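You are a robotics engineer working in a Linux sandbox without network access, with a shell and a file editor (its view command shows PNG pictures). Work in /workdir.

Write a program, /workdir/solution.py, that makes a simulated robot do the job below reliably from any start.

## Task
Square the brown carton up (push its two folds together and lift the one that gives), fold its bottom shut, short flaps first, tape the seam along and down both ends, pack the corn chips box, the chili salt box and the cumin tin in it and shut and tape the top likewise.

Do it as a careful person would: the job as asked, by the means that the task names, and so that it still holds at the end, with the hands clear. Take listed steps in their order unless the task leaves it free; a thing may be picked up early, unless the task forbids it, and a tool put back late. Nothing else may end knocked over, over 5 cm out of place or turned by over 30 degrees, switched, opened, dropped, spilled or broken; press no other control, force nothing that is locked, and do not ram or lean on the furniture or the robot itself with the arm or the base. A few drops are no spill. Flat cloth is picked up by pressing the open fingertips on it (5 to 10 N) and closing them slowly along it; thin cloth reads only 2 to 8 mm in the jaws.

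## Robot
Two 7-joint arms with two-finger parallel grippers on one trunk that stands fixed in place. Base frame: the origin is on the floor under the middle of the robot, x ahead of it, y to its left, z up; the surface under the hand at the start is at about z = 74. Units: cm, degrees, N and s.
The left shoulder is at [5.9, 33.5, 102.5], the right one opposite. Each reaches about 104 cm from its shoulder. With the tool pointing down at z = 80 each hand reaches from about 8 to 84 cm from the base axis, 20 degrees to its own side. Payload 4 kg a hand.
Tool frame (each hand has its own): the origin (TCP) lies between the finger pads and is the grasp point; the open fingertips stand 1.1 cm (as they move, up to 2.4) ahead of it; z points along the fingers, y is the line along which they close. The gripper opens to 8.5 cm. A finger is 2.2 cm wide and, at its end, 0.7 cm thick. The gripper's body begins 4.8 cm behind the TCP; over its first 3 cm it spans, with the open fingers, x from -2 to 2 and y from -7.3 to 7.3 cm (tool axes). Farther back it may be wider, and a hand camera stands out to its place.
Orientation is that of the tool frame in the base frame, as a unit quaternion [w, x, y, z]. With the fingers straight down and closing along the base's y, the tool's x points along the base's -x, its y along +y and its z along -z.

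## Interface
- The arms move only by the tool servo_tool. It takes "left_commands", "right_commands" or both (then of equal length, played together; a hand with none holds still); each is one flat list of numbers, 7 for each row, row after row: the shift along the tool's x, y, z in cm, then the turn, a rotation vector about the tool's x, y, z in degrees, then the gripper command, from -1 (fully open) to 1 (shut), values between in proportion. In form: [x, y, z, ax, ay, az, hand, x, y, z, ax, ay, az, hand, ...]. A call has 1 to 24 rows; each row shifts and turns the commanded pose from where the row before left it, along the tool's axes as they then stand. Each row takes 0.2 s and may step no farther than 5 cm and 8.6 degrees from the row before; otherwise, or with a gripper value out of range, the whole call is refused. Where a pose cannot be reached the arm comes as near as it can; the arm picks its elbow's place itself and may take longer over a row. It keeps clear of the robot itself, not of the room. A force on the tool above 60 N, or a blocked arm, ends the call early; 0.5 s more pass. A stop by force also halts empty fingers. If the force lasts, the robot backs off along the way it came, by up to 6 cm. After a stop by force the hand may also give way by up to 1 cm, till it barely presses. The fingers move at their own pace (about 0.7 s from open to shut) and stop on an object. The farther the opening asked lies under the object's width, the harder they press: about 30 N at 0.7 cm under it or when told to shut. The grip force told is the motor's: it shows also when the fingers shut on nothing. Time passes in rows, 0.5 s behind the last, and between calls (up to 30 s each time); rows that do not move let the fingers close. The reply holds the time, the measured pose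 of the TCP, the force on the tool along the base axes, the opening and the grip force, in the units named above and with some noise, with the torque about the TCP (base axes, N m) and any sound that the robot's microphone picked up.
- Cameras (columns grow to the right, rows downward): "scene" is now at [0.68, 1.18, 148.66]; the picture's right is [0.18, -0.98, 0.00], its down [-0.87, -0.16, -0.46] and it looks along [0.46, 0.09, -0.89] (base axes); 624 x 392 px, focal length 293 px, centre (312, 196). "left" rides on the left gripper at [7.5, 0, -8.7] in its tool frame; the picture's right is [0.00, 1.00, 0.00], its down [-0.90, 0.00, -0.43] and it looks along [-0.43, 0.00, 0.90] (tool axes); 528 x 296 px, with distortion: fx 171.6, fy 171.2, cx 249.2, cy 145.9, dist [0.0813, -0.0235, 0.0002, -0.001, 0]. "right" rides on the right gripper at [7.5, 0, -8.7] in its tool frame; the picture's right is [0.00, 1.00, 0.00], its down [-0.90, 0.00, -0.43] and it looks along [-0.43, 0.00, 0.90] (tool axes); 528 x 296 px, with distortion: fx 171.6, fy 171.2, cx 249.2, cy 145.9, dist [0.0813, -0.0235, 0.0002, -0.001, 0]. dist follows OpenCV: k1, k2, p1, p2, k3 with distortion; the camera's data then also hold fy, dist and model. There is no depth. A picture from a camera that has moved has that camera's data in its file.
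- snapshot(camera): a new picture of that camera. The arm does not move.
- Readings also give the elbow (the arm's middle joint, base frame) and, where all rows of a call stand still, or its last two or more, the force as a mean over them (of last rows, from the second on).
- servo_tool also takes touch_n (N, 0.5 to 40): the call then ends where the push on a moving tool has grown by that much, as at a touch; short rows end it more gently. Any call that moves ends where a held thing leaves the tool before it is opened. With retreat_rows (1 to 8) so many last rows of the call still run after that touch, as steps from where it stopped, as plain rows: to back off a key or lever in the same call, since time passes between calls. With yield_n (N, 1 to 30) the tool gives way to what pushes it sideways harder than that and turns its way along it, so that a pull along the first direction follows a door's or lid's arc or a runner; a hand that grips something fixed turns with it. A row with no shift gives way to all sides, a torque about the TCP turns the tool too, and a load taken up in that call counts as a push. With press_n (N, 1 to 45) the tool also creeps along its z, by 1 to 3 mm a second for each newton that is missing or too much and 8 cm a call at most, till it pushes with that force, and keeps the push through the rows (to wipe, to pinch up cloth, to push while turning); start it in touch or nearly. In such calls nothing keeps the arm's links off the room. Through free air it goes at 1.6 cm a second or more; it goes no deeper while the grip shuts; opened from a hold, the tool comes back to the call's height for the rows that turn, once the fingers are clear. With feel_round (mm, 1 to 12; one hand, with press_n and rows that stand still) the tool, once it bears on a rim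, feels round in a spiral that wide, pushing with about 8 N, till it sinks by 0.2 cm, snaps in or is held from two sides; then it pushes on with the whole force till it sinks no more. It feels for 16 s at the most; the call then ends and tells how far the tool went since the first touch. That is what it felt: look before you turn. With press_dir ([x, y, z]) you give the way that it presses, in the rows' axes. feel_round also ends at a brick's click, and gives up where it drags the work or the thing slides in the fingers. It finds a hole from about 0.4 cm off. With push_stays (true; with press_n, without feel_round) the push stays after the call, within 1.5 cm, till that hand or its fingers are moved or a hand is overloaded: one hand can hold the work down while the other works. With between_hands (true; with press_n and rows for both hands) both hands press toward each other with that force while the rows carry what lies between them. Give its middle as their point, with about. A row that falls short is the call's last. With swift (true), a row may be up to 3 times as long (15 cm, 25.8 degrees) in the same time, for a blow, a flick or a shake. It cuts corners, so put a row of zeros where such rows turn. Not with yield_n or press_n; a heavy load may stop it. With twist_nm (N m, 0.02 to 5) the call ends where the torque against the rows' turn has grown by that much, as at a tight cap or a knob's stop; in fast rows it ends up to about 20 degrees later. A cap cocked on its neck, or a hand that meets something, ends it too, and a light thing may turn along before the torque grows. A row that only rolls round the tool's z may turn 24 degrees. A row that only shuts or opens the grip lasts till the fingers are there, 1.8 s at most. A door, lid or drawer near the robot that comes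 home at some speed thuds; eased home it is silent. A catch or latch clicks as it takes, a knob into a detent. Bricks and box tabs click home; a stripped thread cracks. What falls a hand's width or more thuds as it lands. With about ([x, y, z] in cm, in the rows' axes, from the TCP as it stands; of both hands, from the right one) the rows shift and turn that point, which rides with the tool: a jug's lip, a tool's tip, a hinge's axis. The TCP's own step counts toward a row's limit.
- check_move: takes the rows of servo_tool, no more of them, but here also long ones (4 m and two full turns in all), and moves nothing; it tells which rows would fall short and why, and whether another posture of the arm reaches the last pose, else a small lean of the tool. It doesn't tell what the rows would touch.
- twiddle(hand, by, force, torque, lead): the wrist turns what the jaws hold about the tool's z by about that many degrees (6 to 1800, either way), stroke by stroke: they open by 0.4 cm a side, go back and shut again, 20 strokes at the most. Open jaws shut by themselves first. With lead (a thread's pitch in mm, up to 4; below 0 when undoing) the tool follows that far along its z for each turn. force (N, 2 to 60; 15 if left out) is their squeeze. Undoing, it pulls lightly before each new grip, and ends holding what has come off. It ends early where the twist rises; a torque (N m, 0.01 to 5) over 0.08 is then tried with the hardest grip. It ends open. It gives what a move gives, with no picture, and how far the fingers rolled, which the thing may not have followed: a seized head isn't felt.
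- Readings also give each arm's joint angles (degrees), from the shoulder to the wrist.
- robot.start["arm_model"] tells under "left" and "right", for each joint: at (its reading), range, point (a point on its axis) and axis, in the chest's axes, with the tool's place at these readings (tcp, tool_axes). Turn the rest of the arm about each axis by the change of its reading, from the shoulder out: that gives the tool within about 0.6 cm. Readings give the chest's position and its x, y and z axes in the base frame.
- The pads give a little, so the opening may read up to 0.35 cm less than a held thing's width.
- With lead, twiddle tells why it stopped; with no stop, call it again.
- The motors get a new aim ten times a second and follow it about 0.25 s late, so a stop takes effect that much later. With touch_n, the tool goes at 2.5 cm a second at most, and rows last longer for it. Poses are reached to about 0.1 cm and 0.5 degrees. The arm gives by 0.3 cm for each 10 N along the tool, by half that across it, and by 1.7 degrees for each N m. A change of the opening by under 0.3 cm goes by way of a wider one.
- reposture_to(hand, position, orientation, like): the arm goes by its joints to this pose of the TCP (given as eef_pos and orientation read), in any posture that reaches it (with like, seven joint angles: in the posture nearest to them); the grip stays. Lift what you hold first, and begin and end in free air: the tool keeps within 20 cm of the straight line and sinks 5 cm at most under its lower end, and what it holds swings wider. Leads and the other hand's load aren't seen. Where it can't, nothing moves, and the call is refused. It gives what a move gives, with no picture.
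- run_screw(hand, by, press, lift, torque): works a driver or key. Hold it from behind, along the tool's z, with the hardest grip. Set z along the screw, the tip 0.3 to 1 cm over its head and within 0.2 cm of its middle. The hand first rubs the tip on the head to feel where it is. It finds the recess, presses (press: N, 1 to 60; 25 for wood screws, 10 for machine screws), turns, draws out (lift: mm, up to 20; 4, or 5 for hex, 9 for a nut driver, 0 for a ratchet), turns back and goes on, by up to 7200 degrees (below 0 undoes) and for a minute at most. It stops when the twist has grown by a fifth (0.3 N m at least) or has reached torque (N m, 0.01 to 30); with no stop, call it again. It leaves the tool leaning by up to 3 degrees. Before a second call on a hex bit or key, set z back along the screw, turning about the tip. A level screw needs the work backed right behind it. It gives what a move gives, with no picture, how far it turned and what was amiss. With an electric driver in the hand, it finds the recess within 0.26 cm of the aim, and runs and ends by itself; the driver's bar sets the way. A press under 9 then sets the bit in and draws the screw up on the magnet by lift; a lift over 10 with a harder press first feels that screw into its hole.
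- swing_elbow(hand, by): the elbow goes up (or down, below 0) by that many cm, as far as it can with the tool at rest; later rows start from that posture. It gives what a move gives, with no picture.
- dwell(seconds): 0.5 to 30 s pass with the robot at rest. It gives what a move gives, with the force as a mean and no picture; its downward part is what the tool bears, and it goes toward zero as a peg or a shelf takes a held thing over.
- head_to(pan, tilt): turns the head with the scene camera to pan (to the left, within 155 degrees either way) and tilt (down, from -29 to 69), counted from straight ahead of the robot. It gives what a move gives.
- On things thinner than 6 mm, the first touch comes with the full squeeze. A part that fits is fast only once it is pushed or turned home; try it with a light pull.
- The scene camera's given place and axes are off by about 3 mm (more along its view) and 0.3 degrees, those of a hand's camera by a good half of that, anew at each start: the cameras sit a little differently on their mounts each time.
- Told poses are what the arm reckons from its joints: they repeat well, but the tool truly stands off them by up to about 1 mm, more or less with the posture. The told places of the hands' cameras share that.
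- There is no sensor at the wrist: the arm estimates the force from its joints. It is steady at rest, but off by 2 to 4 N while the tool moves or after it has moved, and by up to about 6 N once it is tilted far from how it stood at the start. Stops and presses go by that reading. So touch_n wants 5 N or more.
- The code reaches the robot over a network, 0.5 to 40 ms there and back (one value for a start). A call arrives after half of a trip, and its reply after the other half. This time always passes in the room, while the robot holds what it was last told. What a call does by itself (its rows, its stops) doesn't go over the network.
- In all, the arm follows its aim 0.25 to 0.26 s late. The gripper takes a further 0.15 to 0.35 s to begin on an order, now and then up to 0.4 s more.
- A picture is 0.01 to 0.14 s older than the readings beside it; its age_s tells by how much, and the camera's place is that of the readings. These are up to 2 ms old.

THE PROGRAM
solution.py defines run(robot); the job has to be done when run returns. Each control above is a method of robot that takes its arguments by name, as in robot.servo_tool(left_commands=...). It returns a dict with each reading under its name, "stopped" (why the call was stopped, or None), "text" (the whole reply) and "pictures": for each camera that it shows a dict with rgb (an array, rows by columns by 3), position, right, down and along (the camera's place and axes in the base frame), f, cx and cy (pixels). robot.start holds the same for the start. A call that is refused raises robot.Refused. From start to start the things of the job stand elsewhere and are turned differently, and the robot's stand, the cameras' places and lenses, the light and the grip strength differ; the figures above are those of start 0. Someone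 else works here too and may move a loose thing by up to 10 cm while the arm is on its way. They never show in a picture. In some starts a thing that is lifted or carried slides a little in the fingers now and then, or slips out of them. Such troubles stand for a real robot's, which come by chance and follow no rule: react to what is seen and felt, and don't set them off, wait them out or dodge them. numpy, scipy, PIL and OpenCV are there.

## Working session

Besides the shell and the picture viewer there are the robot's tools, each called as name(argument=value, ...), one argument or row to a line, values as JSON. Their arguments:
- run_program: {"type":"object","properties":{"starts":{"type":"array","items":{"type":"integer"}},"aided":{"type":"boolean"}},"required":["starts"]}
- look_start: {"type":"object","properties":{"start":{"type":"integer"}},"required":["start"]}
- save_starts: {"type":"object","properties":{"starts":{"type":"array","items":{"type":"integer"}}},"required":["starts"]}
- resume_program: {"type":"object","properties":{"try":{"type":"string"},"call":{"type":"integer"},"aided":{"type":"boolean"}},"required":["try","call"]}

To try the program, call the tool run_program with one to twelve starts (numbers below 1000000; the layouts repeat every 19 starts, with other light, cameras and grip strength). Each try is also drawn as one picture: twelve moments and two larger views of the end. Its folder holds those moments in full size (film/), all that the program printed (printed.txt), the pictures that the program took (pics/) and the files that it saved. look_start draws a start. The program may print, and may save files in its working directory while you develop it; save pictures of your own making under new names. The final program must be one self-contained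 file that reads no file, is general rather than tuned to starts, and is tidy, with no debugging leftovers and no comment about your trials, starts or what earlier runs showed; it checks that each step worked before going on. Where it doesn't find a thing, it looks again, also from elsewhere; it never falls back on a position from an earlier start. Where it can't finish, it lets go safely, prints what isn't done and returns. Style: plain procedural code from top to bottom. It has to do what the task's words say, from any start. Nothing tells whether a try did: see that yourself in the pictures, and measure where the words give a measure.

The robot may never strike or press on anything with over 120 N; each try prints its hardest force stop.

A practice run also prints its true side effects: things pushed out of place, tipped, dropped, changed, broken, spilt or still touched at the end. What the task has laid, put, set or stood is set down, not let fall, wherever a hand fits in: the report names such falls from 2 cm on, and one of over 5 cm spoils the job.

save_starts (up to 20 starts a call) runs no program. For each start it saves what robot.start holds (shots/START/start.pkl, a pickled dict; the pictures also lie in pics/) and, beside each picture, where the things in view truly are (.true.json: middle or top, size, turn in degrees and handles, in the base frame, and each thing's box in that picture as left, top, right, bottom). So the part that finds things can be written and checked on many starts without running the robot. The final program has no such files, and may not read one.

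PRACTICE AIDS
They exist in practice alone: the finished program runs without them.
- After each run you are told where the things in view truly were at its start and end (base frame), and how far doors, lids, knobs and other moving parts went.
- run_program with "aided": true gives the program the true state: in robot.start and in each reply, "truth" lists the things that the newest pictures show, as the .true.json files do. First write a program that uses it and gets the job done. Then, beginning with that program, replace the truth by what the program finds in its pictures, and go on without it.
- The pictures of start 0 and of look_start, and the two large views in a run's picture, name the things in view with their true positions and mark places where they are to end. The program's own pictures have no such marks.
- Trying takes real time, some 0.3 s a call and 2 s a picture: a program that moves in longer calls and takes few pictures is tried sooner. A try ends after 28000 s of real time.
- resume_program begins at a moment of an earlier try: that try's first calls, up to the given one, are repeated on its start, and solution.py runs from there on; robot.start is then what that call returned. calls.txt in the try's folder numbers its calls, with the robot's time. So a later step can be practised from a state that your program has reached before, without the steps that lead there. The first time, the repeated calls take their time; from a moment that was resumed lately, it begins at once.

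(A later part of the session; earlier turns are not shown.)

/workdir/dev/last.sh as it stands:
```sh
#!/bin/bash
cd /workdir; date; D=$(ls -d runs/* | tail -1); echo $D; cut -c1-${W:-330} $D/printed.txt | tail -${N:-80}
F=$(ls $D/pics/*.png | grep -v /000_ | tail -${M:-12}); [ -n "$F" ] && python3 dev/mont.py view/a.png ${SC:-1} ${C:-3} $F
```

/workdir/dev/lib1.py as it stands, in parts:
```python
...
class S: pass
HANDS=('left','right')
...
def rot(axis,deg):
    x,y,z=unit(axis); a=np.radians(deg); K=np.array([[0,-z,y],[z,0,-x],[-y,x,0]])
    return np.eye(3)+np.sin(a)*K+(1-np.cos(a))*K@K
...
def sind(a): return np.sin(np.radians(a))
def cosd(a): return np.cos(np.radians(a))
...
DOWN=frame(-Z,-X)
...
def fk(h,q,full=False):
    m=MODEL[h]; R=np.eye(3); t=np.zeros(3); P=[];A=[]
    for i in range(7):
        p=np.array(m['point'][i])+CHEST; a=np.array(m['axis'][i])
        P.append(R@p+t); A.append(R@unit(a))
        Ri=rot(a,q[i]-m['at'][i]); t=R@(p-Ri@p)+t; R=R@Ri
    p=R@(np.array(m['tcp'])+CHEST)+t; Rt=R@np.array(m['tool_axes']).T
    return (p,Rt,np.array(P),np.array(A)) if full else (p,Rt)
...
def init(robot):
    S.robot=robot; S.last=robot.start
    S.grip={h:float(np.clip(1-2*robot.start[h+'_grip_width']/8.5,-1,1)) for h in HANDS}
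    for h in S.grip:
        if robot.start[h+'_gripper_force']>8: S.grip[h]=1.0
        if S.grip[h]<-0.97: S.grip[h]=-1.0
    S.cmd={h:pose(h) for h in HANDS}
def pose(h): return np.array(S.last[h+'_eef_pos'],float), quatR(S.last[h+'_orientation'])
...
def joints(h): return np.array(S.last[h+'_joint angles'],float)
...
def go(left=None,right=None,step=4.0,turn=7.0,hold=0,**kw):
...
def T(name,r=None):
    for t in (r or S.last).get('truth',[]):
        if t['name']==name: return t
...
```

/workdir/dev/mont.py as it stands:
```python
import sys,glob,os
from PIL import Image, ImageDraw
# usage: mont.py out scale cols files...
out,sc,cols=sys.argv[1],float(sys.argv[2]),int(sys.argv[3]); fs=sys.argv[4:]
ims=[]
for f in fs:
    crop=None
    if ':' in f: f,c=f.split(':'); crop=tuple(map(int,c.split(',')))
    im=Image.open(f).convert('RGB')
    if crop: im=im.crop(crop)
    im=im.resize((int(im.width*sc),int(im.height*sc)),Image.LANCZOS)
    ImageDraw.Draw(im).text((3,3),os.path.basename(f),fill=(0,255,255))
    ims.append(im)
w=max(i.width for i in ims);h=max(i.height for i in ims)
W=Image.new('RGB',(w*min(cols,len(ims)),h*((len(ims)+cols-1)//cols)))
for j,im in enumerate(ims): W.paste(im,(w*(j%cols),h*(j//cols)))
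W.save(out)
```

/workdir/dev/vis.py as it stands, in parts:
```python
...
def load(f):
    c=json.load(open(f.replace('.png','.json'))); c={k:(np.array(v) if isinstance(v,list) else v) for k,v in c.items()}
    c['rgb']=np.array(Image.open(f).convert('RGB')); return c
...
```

```bash
cd /workdir; N=60 W=200 M=2 C=2 SC=1.4 dev/last.sh | head -12; tail -1 $(ls -d runs/* | tail -1)/calls.txt
```

```text
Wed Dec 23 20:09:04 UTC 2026
runs/033_start0
  !! stopped in row 3 (left hand): the held thing left the tool; the commanded pose is now the measured one
refused right None it found no way there; nothing moved
refused right 0 it found no way there; nothing moved
refused right 1 it found no way there; nothing moved
 t 470.0 stop None []
    left [ 43.06 -13.8   93.08] err [ 0.02 -0.15  0.92] 0.3 F [-1.9  1.2 11.6] T [-0.23 -0.18  0.27] w 8.8 5.4 q [  15   45  -47   83   16   47 -137] el [ 34.  26. 133.]
    right [ 42.16 -61.31 116.04] err [-0.01 -0.04 -0.11] 0.2 F [ 1.2  2.3 -8.1] T [-0.36  0.02 -0.05] w 2.2 30.0 q [-117   53 -120  101   48   60  164] el [-10. -62. 128.]
  !! ['right hand out of reach, approached as far as the arm can: row 18 (row 18: joint 6 at its end (1 is at the shoulder); short by 0.5 cm and 3.0 degrees)']
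{'name': 'red tape gun', 'centre': [39.6, -36.5, 110.9], 'size': [30.7, 12.5, 5.8], 'yaw': 94.0, 'tilt': 78, 'foot_top_z': [94.4, 127.5], 'handles': [[41.0, -40.3, 119.5]]} [ 40.97 -25.03 110.92]
  !! ['right hand out of reach, approached as far as the arm can: row 1 (row 1: joint 6 at its end (1 is at the shoulder); short by 0.4 cm and 2.0 degrees)']
208 491.5 s snapshot
```

View /workdir/view/a.png

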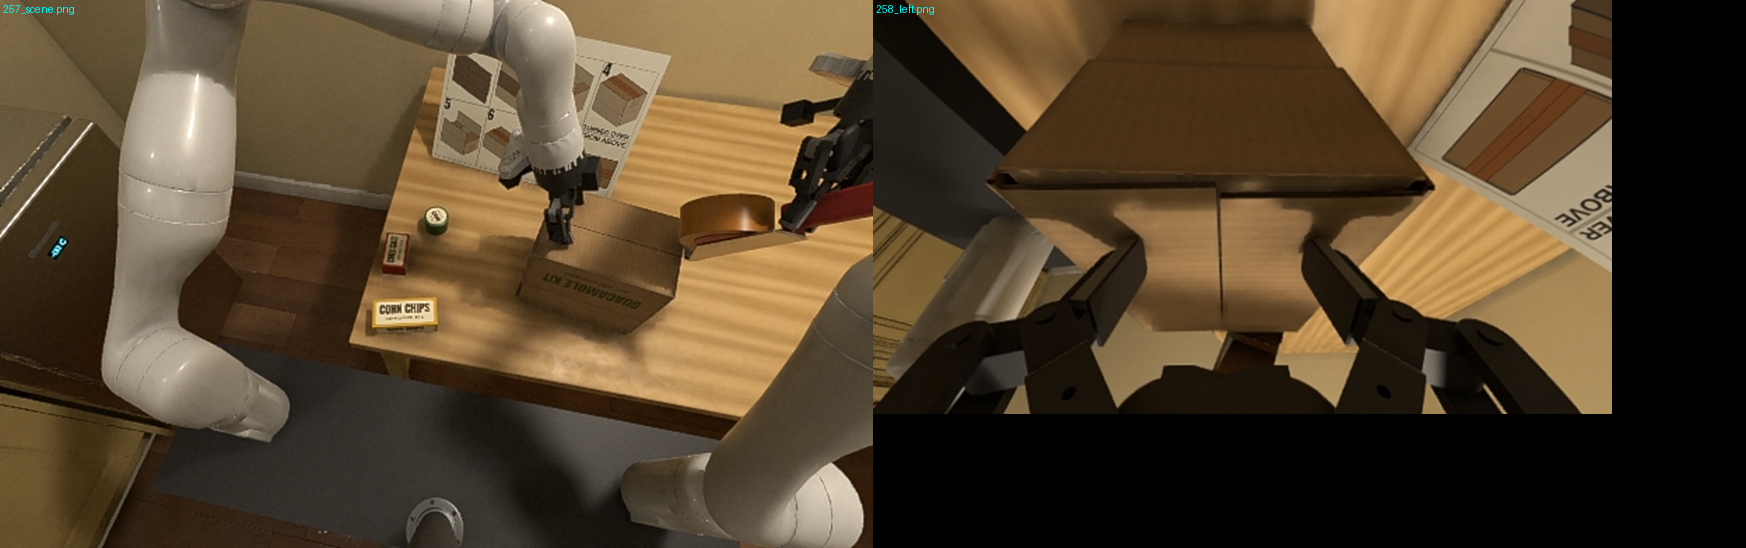

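```bash
cd /workdir; cat > dev/e19.py <<'E'
import pickle
def run(robot):
    init(robot); log=[]
    rng=np.random.default_rng(1)
    def rec(k): log.append((k,{h:(joints(h),pose(h),np.array(S.last[h+'_elbow'])) for h in HANDS},S.last['time']))
    rec('start')
    for k in range(14):
        tg={}
        for h,s in(('left',1),('right',-1)):
            p=np.array([rng.uniform(25,48),s*rng.uniform(18,36),rng.uniform(100,112)])
            az=rng.uniform(0,360); tl=rng.uniform(0,45)
            R=rot([cosd(az),sind(az),0],tl)@rot(Z,rng.uniform(-100,100))@DOWN
            tg[h]=(S.cmd[h],p,R)
        for i in range(1,7):
            a={}
            for h,((p0,R0),p,R) in tg.items():
                a[h]=[(p0+(p-p0)*i/6,R0@Rot.from_rotvec(Rot.from_matrix(R0.T@R).as_rotvec()*i/6).as_matrix())]
            go(**a,step=3,turn=6); rec('go')
        if k%4==3: go(left=[S.cmd['left']],right=[S.cmd['right']],hold=20); rec('rest')
    pickle.dump(log,open('log.pkl','wb'))
E
cat dev/lib1.py dev/e19.py > solution.py
```

```text
(no output)
```

run_program(
  starts=[0],
  aided=true,
)

```text
start 0: the program ran to its end; ended at 117 s after 87 calls; force stops 0; side effects: none; picture: runs/034_start0/film.png
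truly, at the start (base frame, cm): brown carton middle [39.3, -9.0, 74.2], turned -102.0 degrees; corn chips box middle [27.6, 12.2, 76.0], turned -76.0 degrees; brown carton inside top [35.0, -8.1, 81.8], turned -102.0 degrees; chili salt box middle [40.7, 17.2, 75.8], turned 5.0 degrees; cumin tin middle [50.2, 10.6, 75.9], turned -141.0 degrees; brown carton back top flap middle [44.9, -25.5, 75.1], turned to 0.0 degrees (shut 90.0, open 0.0); brown carton back wall middle [36.2, -23.7, 75.1], turned to 178.0 degrees (shut 90.0, open 0.0); brown carton front top flap middle [48.0, -10.9, 74.2], turned to 0.0 degrees (shut 90.0, open 0.0); brown carton left top flap middle [48.4, -7.4, 74.8], turned to 0.0 degrees (shut 90.0, open 0.0); brown carton left wall middle [40.1, -5.6, 74.8], turned to 2.0 degrees (shut 90.0, open 0.0); brown carton back bottom flap middle [27.5, -21.8, 75.1], turned to 0.0 degrees (shut 90.0, open 0.0); brown carton front bottom flap middle [30.7, -7.2, 74.2], turned to 0.0 degrees (shut 90.0, open 0.0); red tape gun middle [47.4, -52.3, 76.9], turned 25.0 degrees; carton leaflet middle [75.8, -6.7, 87.3], turned -99.0 degrees; brown carton left bottom flap middle [31.8, -3.8, 74.8], turned to 0.0 degrees (shut 90.0, open 0.0)
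truly, at the end (base frame, cm): brown carton middle [39.3, -9.0, 74.2], turned -102.0 degrees; corn chips box middle [27.6, 12.2, 76.0], turned -76.0 degrees; brown carton inside top [35.0, -8.1, 81.8], turned -102.0 degrees; chili salt box middle [40.7, 17.2, 75.8], turned 5.0 degrees; cumin tin middle [50.2, 10.6, 75.9], turned -141.0 degrees; brown carton back top flap middle [44.9, -25.5, 75.1], turned to 0.0 degrees (shut 90.0, open 0.0); brown carton back wall middle [36.2, -23.7, 75.1], turned to 178.0 degrees (shut 90.0, open 0.0); brown carton back bottom flap middle [27.5, -21.8, 75.1], turned to 0.0 degrees (shut 90.0, open 0.0); brown carton front top flap middle [48.0, -10.9, 74.2], turned to 0.0 degrees (shut 90.0, open 0.0); brown carton left top flap middle [48.4, -7.4, 74.8], turned to 0.0 degrees (shut 90.0, open 0.0); brown carton left wall middle [40.1, -5.6, 74.8], turned to 2.0 degrees (shut 90.0, open 0.0); red tape gun middle [47.4, -52.3, 76.9], turned 25.0 degrees; brown carton front bottom flap middle [30.7, -7.2, 74.2], turned to 0.0 degrees (shut 90.0, open 0.0); brown carton left bottom flap middle [31.8, -3.8, 74.8], turned to 0.0 degrees (shut 90.0, open 0.0)
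truly, parts that move: brown carton back top flap turns from 90 (shut) to 0 (open) degrees: 0 at the start, 0 to 0 on the way, 0 at the end; brown carton back wall turns from 90 (shut) to 0 (open) degrees: 178 at the start, 178 to 178 on the way, 178 at the end; brown carton front top flap turns from 90 (shut) to 0 (open) degrees: 0 at the start, 0 to 0 on the way, 0 at the end; brown carton left top flap turns from 90 (shut) to 0 (open) degrees: 0 at the start, 0 to 0 on the way, 0 at the end; brown carton left wall turns from 90 (shut) to 0 (open) degrees: 2 at the start, 2 to 2 on the way, 2 at the end; brown carton back bottom flap turns from 90 (shut) to 0 (open) degrees: 0 at the start, 0 to 0 on the way, 0 at the end; brown carton front bottom flap turns from 90 (shut) to 0 (open) degrees: 0 at the start, 0 to 0 on the way, 0 at the end; brown carton left bottom flap turns from 90 (shut) to 0 (open) degrees: 0 at the start, 0 to 0 on the way, 0 at the end
  !! ['right hand out of reach, approached as far as the arm can: row 2 (row 2: joint 6, 7 at its end (1 is at the shoulder); short by 0.7 cm and 5.0 degrees)']
  !! ['right hand out of reach, approached as far as the arm can: row 4 (row 4: joint 6 at its end (1 is at the shoulder); short by 0.4 cm and 2.0 degrees)']
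  !! ['left hand out of reach, approached as far as the arm can: row 2 (row 2: joint 1, 7 at its end (1 is at the shoulder); short by 0.7 cm and 3.0 degrees)']
  !! ['left hand out of reach, approached as far as the arm can: row 1 (row 1: joint 1, 3, 7 at its end (1 is at the shoulder); short by 1.0 cm and 5.0 degrees)']
  !! ['left hand out of reach, approached as far as the arm can: row 1 (row 1: joint 1, 3, 7 at its end (1 is at the shoulder); short by 0.9 cm and 5.0 degrees)']
  !! ['right hand out of reach, approached as far as the arm can: row 1 (row 1: joint 6, 7 at its end (1 is at the shoulder); short by 0.3 cm and 2.0 degrees)']
```

```bash
cd /workdir; D=$(ls -d runs/* | tail -1); ls $D; cat > dev/a1.py <<'E'
exec(open('dev/lib1.py').read())
import pickle,glob
log=pickle.load(open(sorted(glob.glob('runs/*/**/log.pkl',recursive=True))[-1],'rb'))
def follow(h,q,p1,R1,W=np.ones(7),n=12):
    p0,R0=fk(h,q); rv=Rot.from_matrix(R1@R0.T).as_rotvec()
    for i in range(1,n+3):
        t=min(1,i/n); p=p0+(p1-p0)*t; R=Rot.from_rotvec(rv*t).as_matrix()@R0
        pc,Rc,P,A=fk(h,q,True); e=np.r_[p-pc,20*Rot.from_matrix(R@Rc.T).as_rotvec()]
        J=np.vstack([np.cross(A,pc-P).T,20*A.T]); q=q+np.degrees(W*(J.T@np.linalg.solve((J*W)@J.T+.1*np.eye(6),e)))
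    return q,np.linalg.svd(J)[2][-1]
for h in HANDS[1:]:
  for a,b in list(zip(log,log[1:]))[:60]:
    q0=a[1][h][0]; q1=b[1][h][0]; q,N=follow(h,q0,*fk(h,q1)); N=N*np.sign(N[2])
    print(b[0],np.round(q1).astype(int),'null dev',round((q1-q)@N,1),'N',np.round(N,1),'el',np.round(b[1][h][2]))
E
python3 dev/a1.py
```

```text
calls.txt
film
film.png
log.pkl
pics
printed.txt
solution.py
go [-31  31 -61  92  23  72 148] null dev 0.0 N [ 0.3 -0.3  0.7  0.  -0.4 -0.2  0.4] el [ 24. -45. 139.]
go [-38  31 -65  92  18  72 154] null dev -0.0 N [ 0.2 -0.3  0.6  0.  -0.5 -0.1  0.4] el [ 22. -47. 139.]
go [-44  32 -69  92  14  72 159] null dev -0.0 N [ 0.2 -0.3  0.6  0.  -0.5 -0.1  0.5] el [ 21. -49. 138.]
go [-50  34 -74  91  11  74 162] null dev -2.5 N [ 0.2 -0.3  0.6  0.  -0.5 -0.1  0.5] el [ 20. -52. 138.]
go [-55  39 -81  91  11  75 163] null dev -5.7 N [ 0.1 -0.4  0.6  0.  -0.5 -0.1  0.5] el [ 20. -55. 136.]
go [-59  44 -87  90  11  77 163] null dev -5.2 N [ 0.  -0.4  0.5  0.  -0.5 -0.1  0.5] el [ 20. -58. 133.]
go [-54  52 -98  88  22  87 161] null dev -17.0 N [-0.  -0.4  0.6  0.  -0.5 -0.1  0.5] el [ 24. -60. 129.]
go [ -48   58 -107   87   28   97  163] null dev -11.6 N [-0.1 -0.4  0.5 -0.  -0.4 -0.2  0.5] el [ 29. -60. 125.]
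go [ -43   58 -109   87   29  103  170] null dev -0.0 N [-0.2 -0.4  0.5 -0.  -0.4 -0.3  0.6] el [ 31. -58. 125.]
go [ -37   58 -112   88   30  109  175] null dev -1.7 N [-0.2 -0.4  0.5 -0.  -0.3 -0.3  0.6] el [ 33. -56. 125.]
go [ -29   61 -118   89   32  116  175] null dev -9.2 N [-0.2 -0.4  0.5 -0.  -0.2 -0.3  0.6] el [ 37. -52. 123.]
go [ -27   62 -120   90   32  117  176] null dev -2.2 N [-0.3 -0.4  0.5 -0.  -0.2 -0.3  0.6] el [ 38. -51. 123.]
go [ -28   60 -123   94   37  115  176] null dev -0.1 N [-0.3 -0.4  0.5 -0.  -0.2 -0.4  0.6] el [ 37. -51. 124.]
go [ -30   57 -126   98   42  112  175] null dev -0.1 N [-0.4 -0.4  0.4 -0.  -0.2 -0.4  0.6] el [ 36. -52. 126.]
go [ -31   55 -128  102   47  109  173] null dev -0.0 N [-0.4 -0.4  0.4 -0.  -0.2 -0.5  0.5] el [ 35. -52. 127.]
go [ -32   54 -130  107   52  106  171] null dev -0.1 N [-0.4 -0.4  0.3 -0.  -0.2 -0.5  0.5] el [ 34. -52. 128.]
go [ -34   52 -132  113   57  103  168] null dev -0.0 N [-0.5 -0.4  0.3 -0.  -0.2 -0.6  0.4] el [ 32. -52. 129.]
go [ -34   49 -133  118   62  100  163] null dev -0.0 N [-0.5 -0.4  0.2 -0.  -0.2 -0.6  0.4] el [ 31. -52. 130.]
go [ -32   47 -128  114   60  102  162] null dev -0.1 N [-0.5 -0.4  0.2 -0.  -0.2 -0.6  0.4] el [ 31. -51. 132.]
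go [ -30   44 -121  108   57  104  160] null dev 0.1 N [-0.4 -0.4  0.3 -0.  -0.2 -0.6  0.4] el [ 30. -48. 133.]
go [ -26   42 -115  103   54  107  160] null dev -0.0 N [-0.4 -0.5  0.3 -0.  -0.2 -0.5  0.5] el [ 30. -47. 134.]
go [ -23   40 -108   98   52  111  158] null dev 0.1 N [-0.3 -0.5  0.4 -0.  -0.2 -0.5  0.5] el [ 30. -45. 135.]
go [-20  37 -99  92  48 111 160] null dev 6.5 N [-0.2 -0.5  0.5 -0.  -0.3 -0.5  0.5] el [ 29. -43. 136.]
go [-16  37 -91  87  45 115 159] null dev 2.9 N [-0.1 -0.4  0.6 -0.  -0.3 -0.4  0.5] el [ 29. -41. 137.]
rest [-15  37 -91  87  45 115 159] null dev -0.0 N [-0.  -0.4  0.6 -0.  -0.3 -0.4  0.5] el [ 29. -41. 137.]
go [-28  34 -99  91  40 105 152] null dev 0.2 N [-0.2 -0.5  0.5 -0.  -0.3 -0.4  0.5] el [ 26. -45. 138.]
go [ -42   32 -110   97   37   96  144] null dev 0.0 N [-0.4 -0.5  0.3 -0.  -0.4 -0.4  0.5] el [ 21. -49. 138.]
go [ -56   34 -122  104   36   87  134] null dev -0.1 N [-0.5 -0.4  0.1 -0.  -0.4 -0.4  0.6] el [ 18. -53. 138.]
go [ -67   38 -134  112   37   78  123] null dev 0.9 N [-0.6 -0.3  0.1 -0.  -0.4 -0.4  0.5] el [ 14. -57. 136.]
go [ -77   41 -144  120   39   69  109] null dev -0.7 N [-0.6 -0.2  0.   0.  -0.4 -0.4  0.6] el [ 11. -60. 134.]
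go [ -87   44 -154  129   41   60   96] null dev -0.8 N [ 0.6  0.2  0.  -0.   0.4  0.4 -0.6] el [  6. -62. 133.]
go [ -84   45 -150  125   38   67  100] null dev -0.4 N [-0.6 -0.2  0.  -0.  -0.4 -0.4  0.6] el [  7. -62. 133.]
go [ -82   45 -146  121   36   72  104] null dev -0.4 N [-0.6 -0.2  0.  -0.  -0.3 -0.3  0.6] el [  9. -62. 133.]
go [ -80   44 -142  117   33   78  109] null dev 0.9 N [-0.6 -0.3  0.1 -0.  -0.3 -0.3  0.6] el [  9. -62. 133.]
go [ -77   43 -138  113   32   84  112] null dev -0.0 N [-0.6 -0.3  0.1 -0.  -0.3 -0.3  0.6] el [ 11. -61. 134.]
go [ -74   42 -133  109   30   89  116] null dev 0.1 N [-0.5 -0.3  0.1 -0.  -0.3 -0.3  0.6] el [ 12. -60. 134.]
go [ -72   42 -128  106   30   94  118] null dev -0.1 N [-0.5 -0.4  0.2 -0.  -0.3 -0.3  0.6] el [ 13. -60. 134.]
go [ -66   38 -116  100   29   96  116] null dev -0.3 N [-0.4 -0.4  0.3 -0.  -0.3 -0.3  0.6] el [ 15. -57. 136.]
go [ -57   36 -102   94   27  100  113] null dev 0.5 N [-0.2 -0.5  0.4 -0.  -0.3 -0.3  0.6] el [ 18. -54. 137.]
go [-48  37 -90  86  27 106 108] null dev 0.1 N [-0.  -0.4  0.6 -0.  -0.3 -0.2  0.5] el [ 22. -52. 136.]
go [-40  40 -81  78  27 112 102] null dev 0.2 N [ 0.1 -0.4  0.7  0.  -0.3 -0.2  0.5] el [ 26. -51. 135.]
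go [-32  43 -70  70  25 117  99] null dev 5.8 N [ 0.1 -0.3  0.7  0.  -0.3 -0.2  0.5] el [ 29. -49. 134.]
go [-12  36 -21  62   7 118 116] null dev 54.3 N [ 0.2 -0.3  0.7  0.  -0.3 -0.2  0.4] el [ 30. -39. 137.]
go [-12  31 -25  68   7 110 120] null dev -0.4 N [ 0.4 -0.1  0.8  0.  -0.3 -0.   0.3] el [ 27. -38. 139.]
go [-14  27 -27  75   6 102 124] null dev -0.0 N [ 0.4 -0.1  0.8  0.  -0.3 -0.   0.3] el [ 24. -38. 140.]
go [-15  22 -30  81   4  94 130] null dev -0.1 N [ 0.5 -0.1  0.8  0.  -0.3 -0.   0.3] el [ 21. -38. 142.]
go [-18  18 -33  87   2  87 136] null dev -0.0 N [ 0.5 -0.1  0.8  0.  -0.2 -0.   0.3] el [ 18. -38. 143.]
go [-20  14 -35  93  -1  79 143] null dev -0.0 N [ 0.6 -0.1  0.8  0.  -0.2  0.   0.2] el [ 15. -37. 143.]
go [-23  10 -37  99  -5  71 152] null dev -0.1 N [ 0.6 -0.1  0.7  0.  -0.2  0.   0.2] el [ 12. -36. 144.]
rest [-23  10 -37  98  -5  71 152] null dev 0.1 N [ 0.6 -0.1  0.7  0.  -0.2  0.   0.2] el [ 12. -36. 144.]
go [-18  12 -36  94   0  76 140] null dev -0.0 N [ 0.6 -0.1  0.8  0.  -0.2  0.   0.2] el [ 14. -36. 144.]
go [-14  15 -34  89   5  83 130] null dev -0.1 N [ 0.5 -0.1  0.8  0.  -0.2 -0.   0.2] el [ 16. -36. 143.]
go [-10  18 -32  83   9  90 120] null dev -0.0 N [ 0.5 -0.1  0.8  0.  -0.2 -0.   0.3] el [ 19. -36. 142.]
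go [ -6  22 -29  77  12  97 112] null dev -0.0 N [ 0.5 -0.1  0.8  0.  -0.3 -0.1  0.3] el [ 21. -35. 142.]
go [ -3  26 -26  72  15 104 106] null dev -0.1 N [ 0.4 -0.1  0.8  0.  -0.3 -0.1  0.3] el [ 24. -35. 141.]
go [ -1  29 -23  65  17 111 100] null dev -0.0 N [ 0.4 -0.1  0.8  0.  -0.3 -0.1  0.3] el [ 26. -34. 139.]
go [  1  30 -26  67  19 111 104] null dev -0.0 N [ 0.4 -0.1  0.8  0.  -0.3 -0.1  0.3] el [ 27. -33. 139.]
go [  3  30 -28  70  20 110 108] null dev 0.0 N [ 0.4 -0.1  0.8  0.  -0.3 -0.1  0.3] el [ 27. -32. 139.]
go [  5  31 -30  72  22 109 112] null dev -0.1 N [ 0.4 -0.1  0.8  0.  -0.3 -0.1  0.3] el [ 27. -32. 139.]
go [  7  31 -32  73  24 108 116] null dev 0.1 N [ 0.4 -0.2  0.8  0.  -0.3 -0.1  0.3] el [ 28. -31. 139.]
```

```bash
cd /workdir; python3 dev/mont.py view/a.png 0.6 5 $(for s in 0 1 2 3 4 5 6 7 8 9 10 11 12 13 14 15 16 17 18; do echo shots/$s/pics/000_scene.png; done); python3 - <<'E'
import pickle,numpy as np
np.set_printoptions(precision=1,suppress=True,linewidth=200)
for s in range(19):
    d=pickle.load(open(f'/workdir/shots/{s}/start.pkl','rb'))
    print(s,np.array(d['left_eef_pos']),np.array(d['right_eef_pos']),np.array(d['left_joint angles']),d['head pan, tilt'],np.array(d['chest position']),round(d['pictures']['scene']['f']))
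print(d.keys())
E
```

```text
0 [49.6 22.3 98.1] [ 49.  -23.6  98.4] [-14.   28.2 -42.3  89.9  19.8  69.5 148.1] [10.6, 62.4] [ -0.   -0.  102.5] 293
1 [ 44.5  11.7 103.6] [ 46.8 -27.6 107.3] [  6.3  22.2 -33.1  84.7  12.2  76.8 139.8] [-17.1, 54.9] [  0.   -0.  102.5] 320
2 [45.5  6.3 99.9] [ 50.8 -46.8 100.8] [ 20.8  26.7 -20.5  82.4   9.5  72.6 137.9] [-13.8, 63.6] [ -0.    0.  102.5] 285
3 [52.9 12.5 99.5] [ 48.6 -24.3 105.4] [  4.2  34.1 -34.5  75.   19.   76.6 141.6] [10.4, 64.1] [ -0.   -0.  102.5] 324
4 [ 51.6  17.2 102.9] [ 49.5 -22.5 100.6] [ -6.6  30.9 -43.9  76.8  21.3  80.5 143.3] [13.1, 67.2] [  0.    0.  102.5] 252
5 [ 45.1   8.7 104.4] [ 47.3 -26.8 103.6] [ 17.7  23.  -21.3  79.7   8.3  78.9 141. ] [-6.8, 60.3] [ -0.    0.  102.5] 306
6 [ 53.7   8.1 101.1] [ 49.9 -37.8 103.4] [ 12.7  36.1 -28.7  66.6  16.6  81.2 140.8] [-8.6, 63.3] [ -0.    0.  102.5] 255
7 [ 52.2  15.3 102.3] [ 42.6 -17.4 106.4] [  1.3  30.4 -33.6  75.3  16.6  79.1 145.8] [4.7, 63.1] [  0.   -0.  102.5] 308
8 [ 45.1   9.1 105.7] [ 53.6 -32.5  99.8] [ 16.9  22.3 -22.   78.3   8.3  81.  141.3] [-10.0, 66.3] [ -0.   -0.  102.5] 258
9 [ 44.6  11.2 107.6] [ 48.9 -23.9 101.5] [ 10.2  20.6 -28.4  78.2   9.7  83.6 141.9] [7.1, 66.4] [  0.    0.  102.5] 274
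10 [50.1 21.2 97.5] [ 49.6 -22.2 101.8] [-12.7  29.9 -43.   88.9  21.3  69.6 145.9] [4.1, 55.3] [ -0.   -0.  102.5] 259
11 [ 49.6  22.2 103.2] [ 51.  -18.7 103.6] [-17.6  27.7 -49.6  83.1  21.1  78.9 147.2] [1.4, 60.7] [ -0.    0.  102.5] 264
12 [ 51.5  17.3 102.4] [ 47.8 -26.   99.8] [ -2.2  28.7 -34.8  77.9  16.3  78.3 147.5] [7.4, 59.6] [ -0.    0.  102.5] 284
13 [49.7 21.9 98.9] [ 49.5 -22.6 106.5] [-12.6  27.7 -40.9  88.4  18.7  70.9 148.8] [-13.3, 61.8] [ -0.   -0.  102.5] 250
14 [ 51.7  16.8 102.5] [ 49.  -23.6 100.2] [ -6.3  31.4 -44.3  76.9  21.8  80.2 142.6] [-20.2, 66.1] [ -0.   -0.  102.5] 265
15 [ 53.1  11.7 100.5] [ 47.1 -27.2 108.1] [  6.9  33.6 -31.1  72.7  17.   78.1 142.8] [-14.7, 58.5] [  0.    0.  102.5] 256
16 [ 43.9  13.8 107.7] [ 44.6 -31.1 105.1] [  5.9  18.1 -29.4  81.5   8.8  82.6 144.7] [-4.5, 62.5] [  0.    0.  102.5] 247
17 [ 50.8  19.4 102.9] [ 46.5 -28.1 104.1] [ -3.4  26.2 -31.9  80.   13.8  77.7 151. ] [-6.6, 59.8] [  0.    0.  102.5] 291
18 [ 45.1   8.9 108.1] [ 43.5 -32.7 106.6] [ 17.3  22.  -22.   74.3   8.1  85.2 141.5] [-33.5, 54.9] [ -0.   -0.  102.5] 286
dict_keys(['stopped', 'text', 'time', 'left_eef_pos', 'left_orientation', 'left_force', 'left_torque', 'left_grip_width', 'left_gripper_force', 'left_joint angles', 'left_elbow', 'right_eef_pos', 'right_orientation', 'right_force', 'right_torque', 'right_grip_width', 'right_gripper_force', 'right_joint angles', 'right_elbow', 'chest position', 'chest axes', 'head pan, tilt', 'pictures', 'arm_model'])
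```

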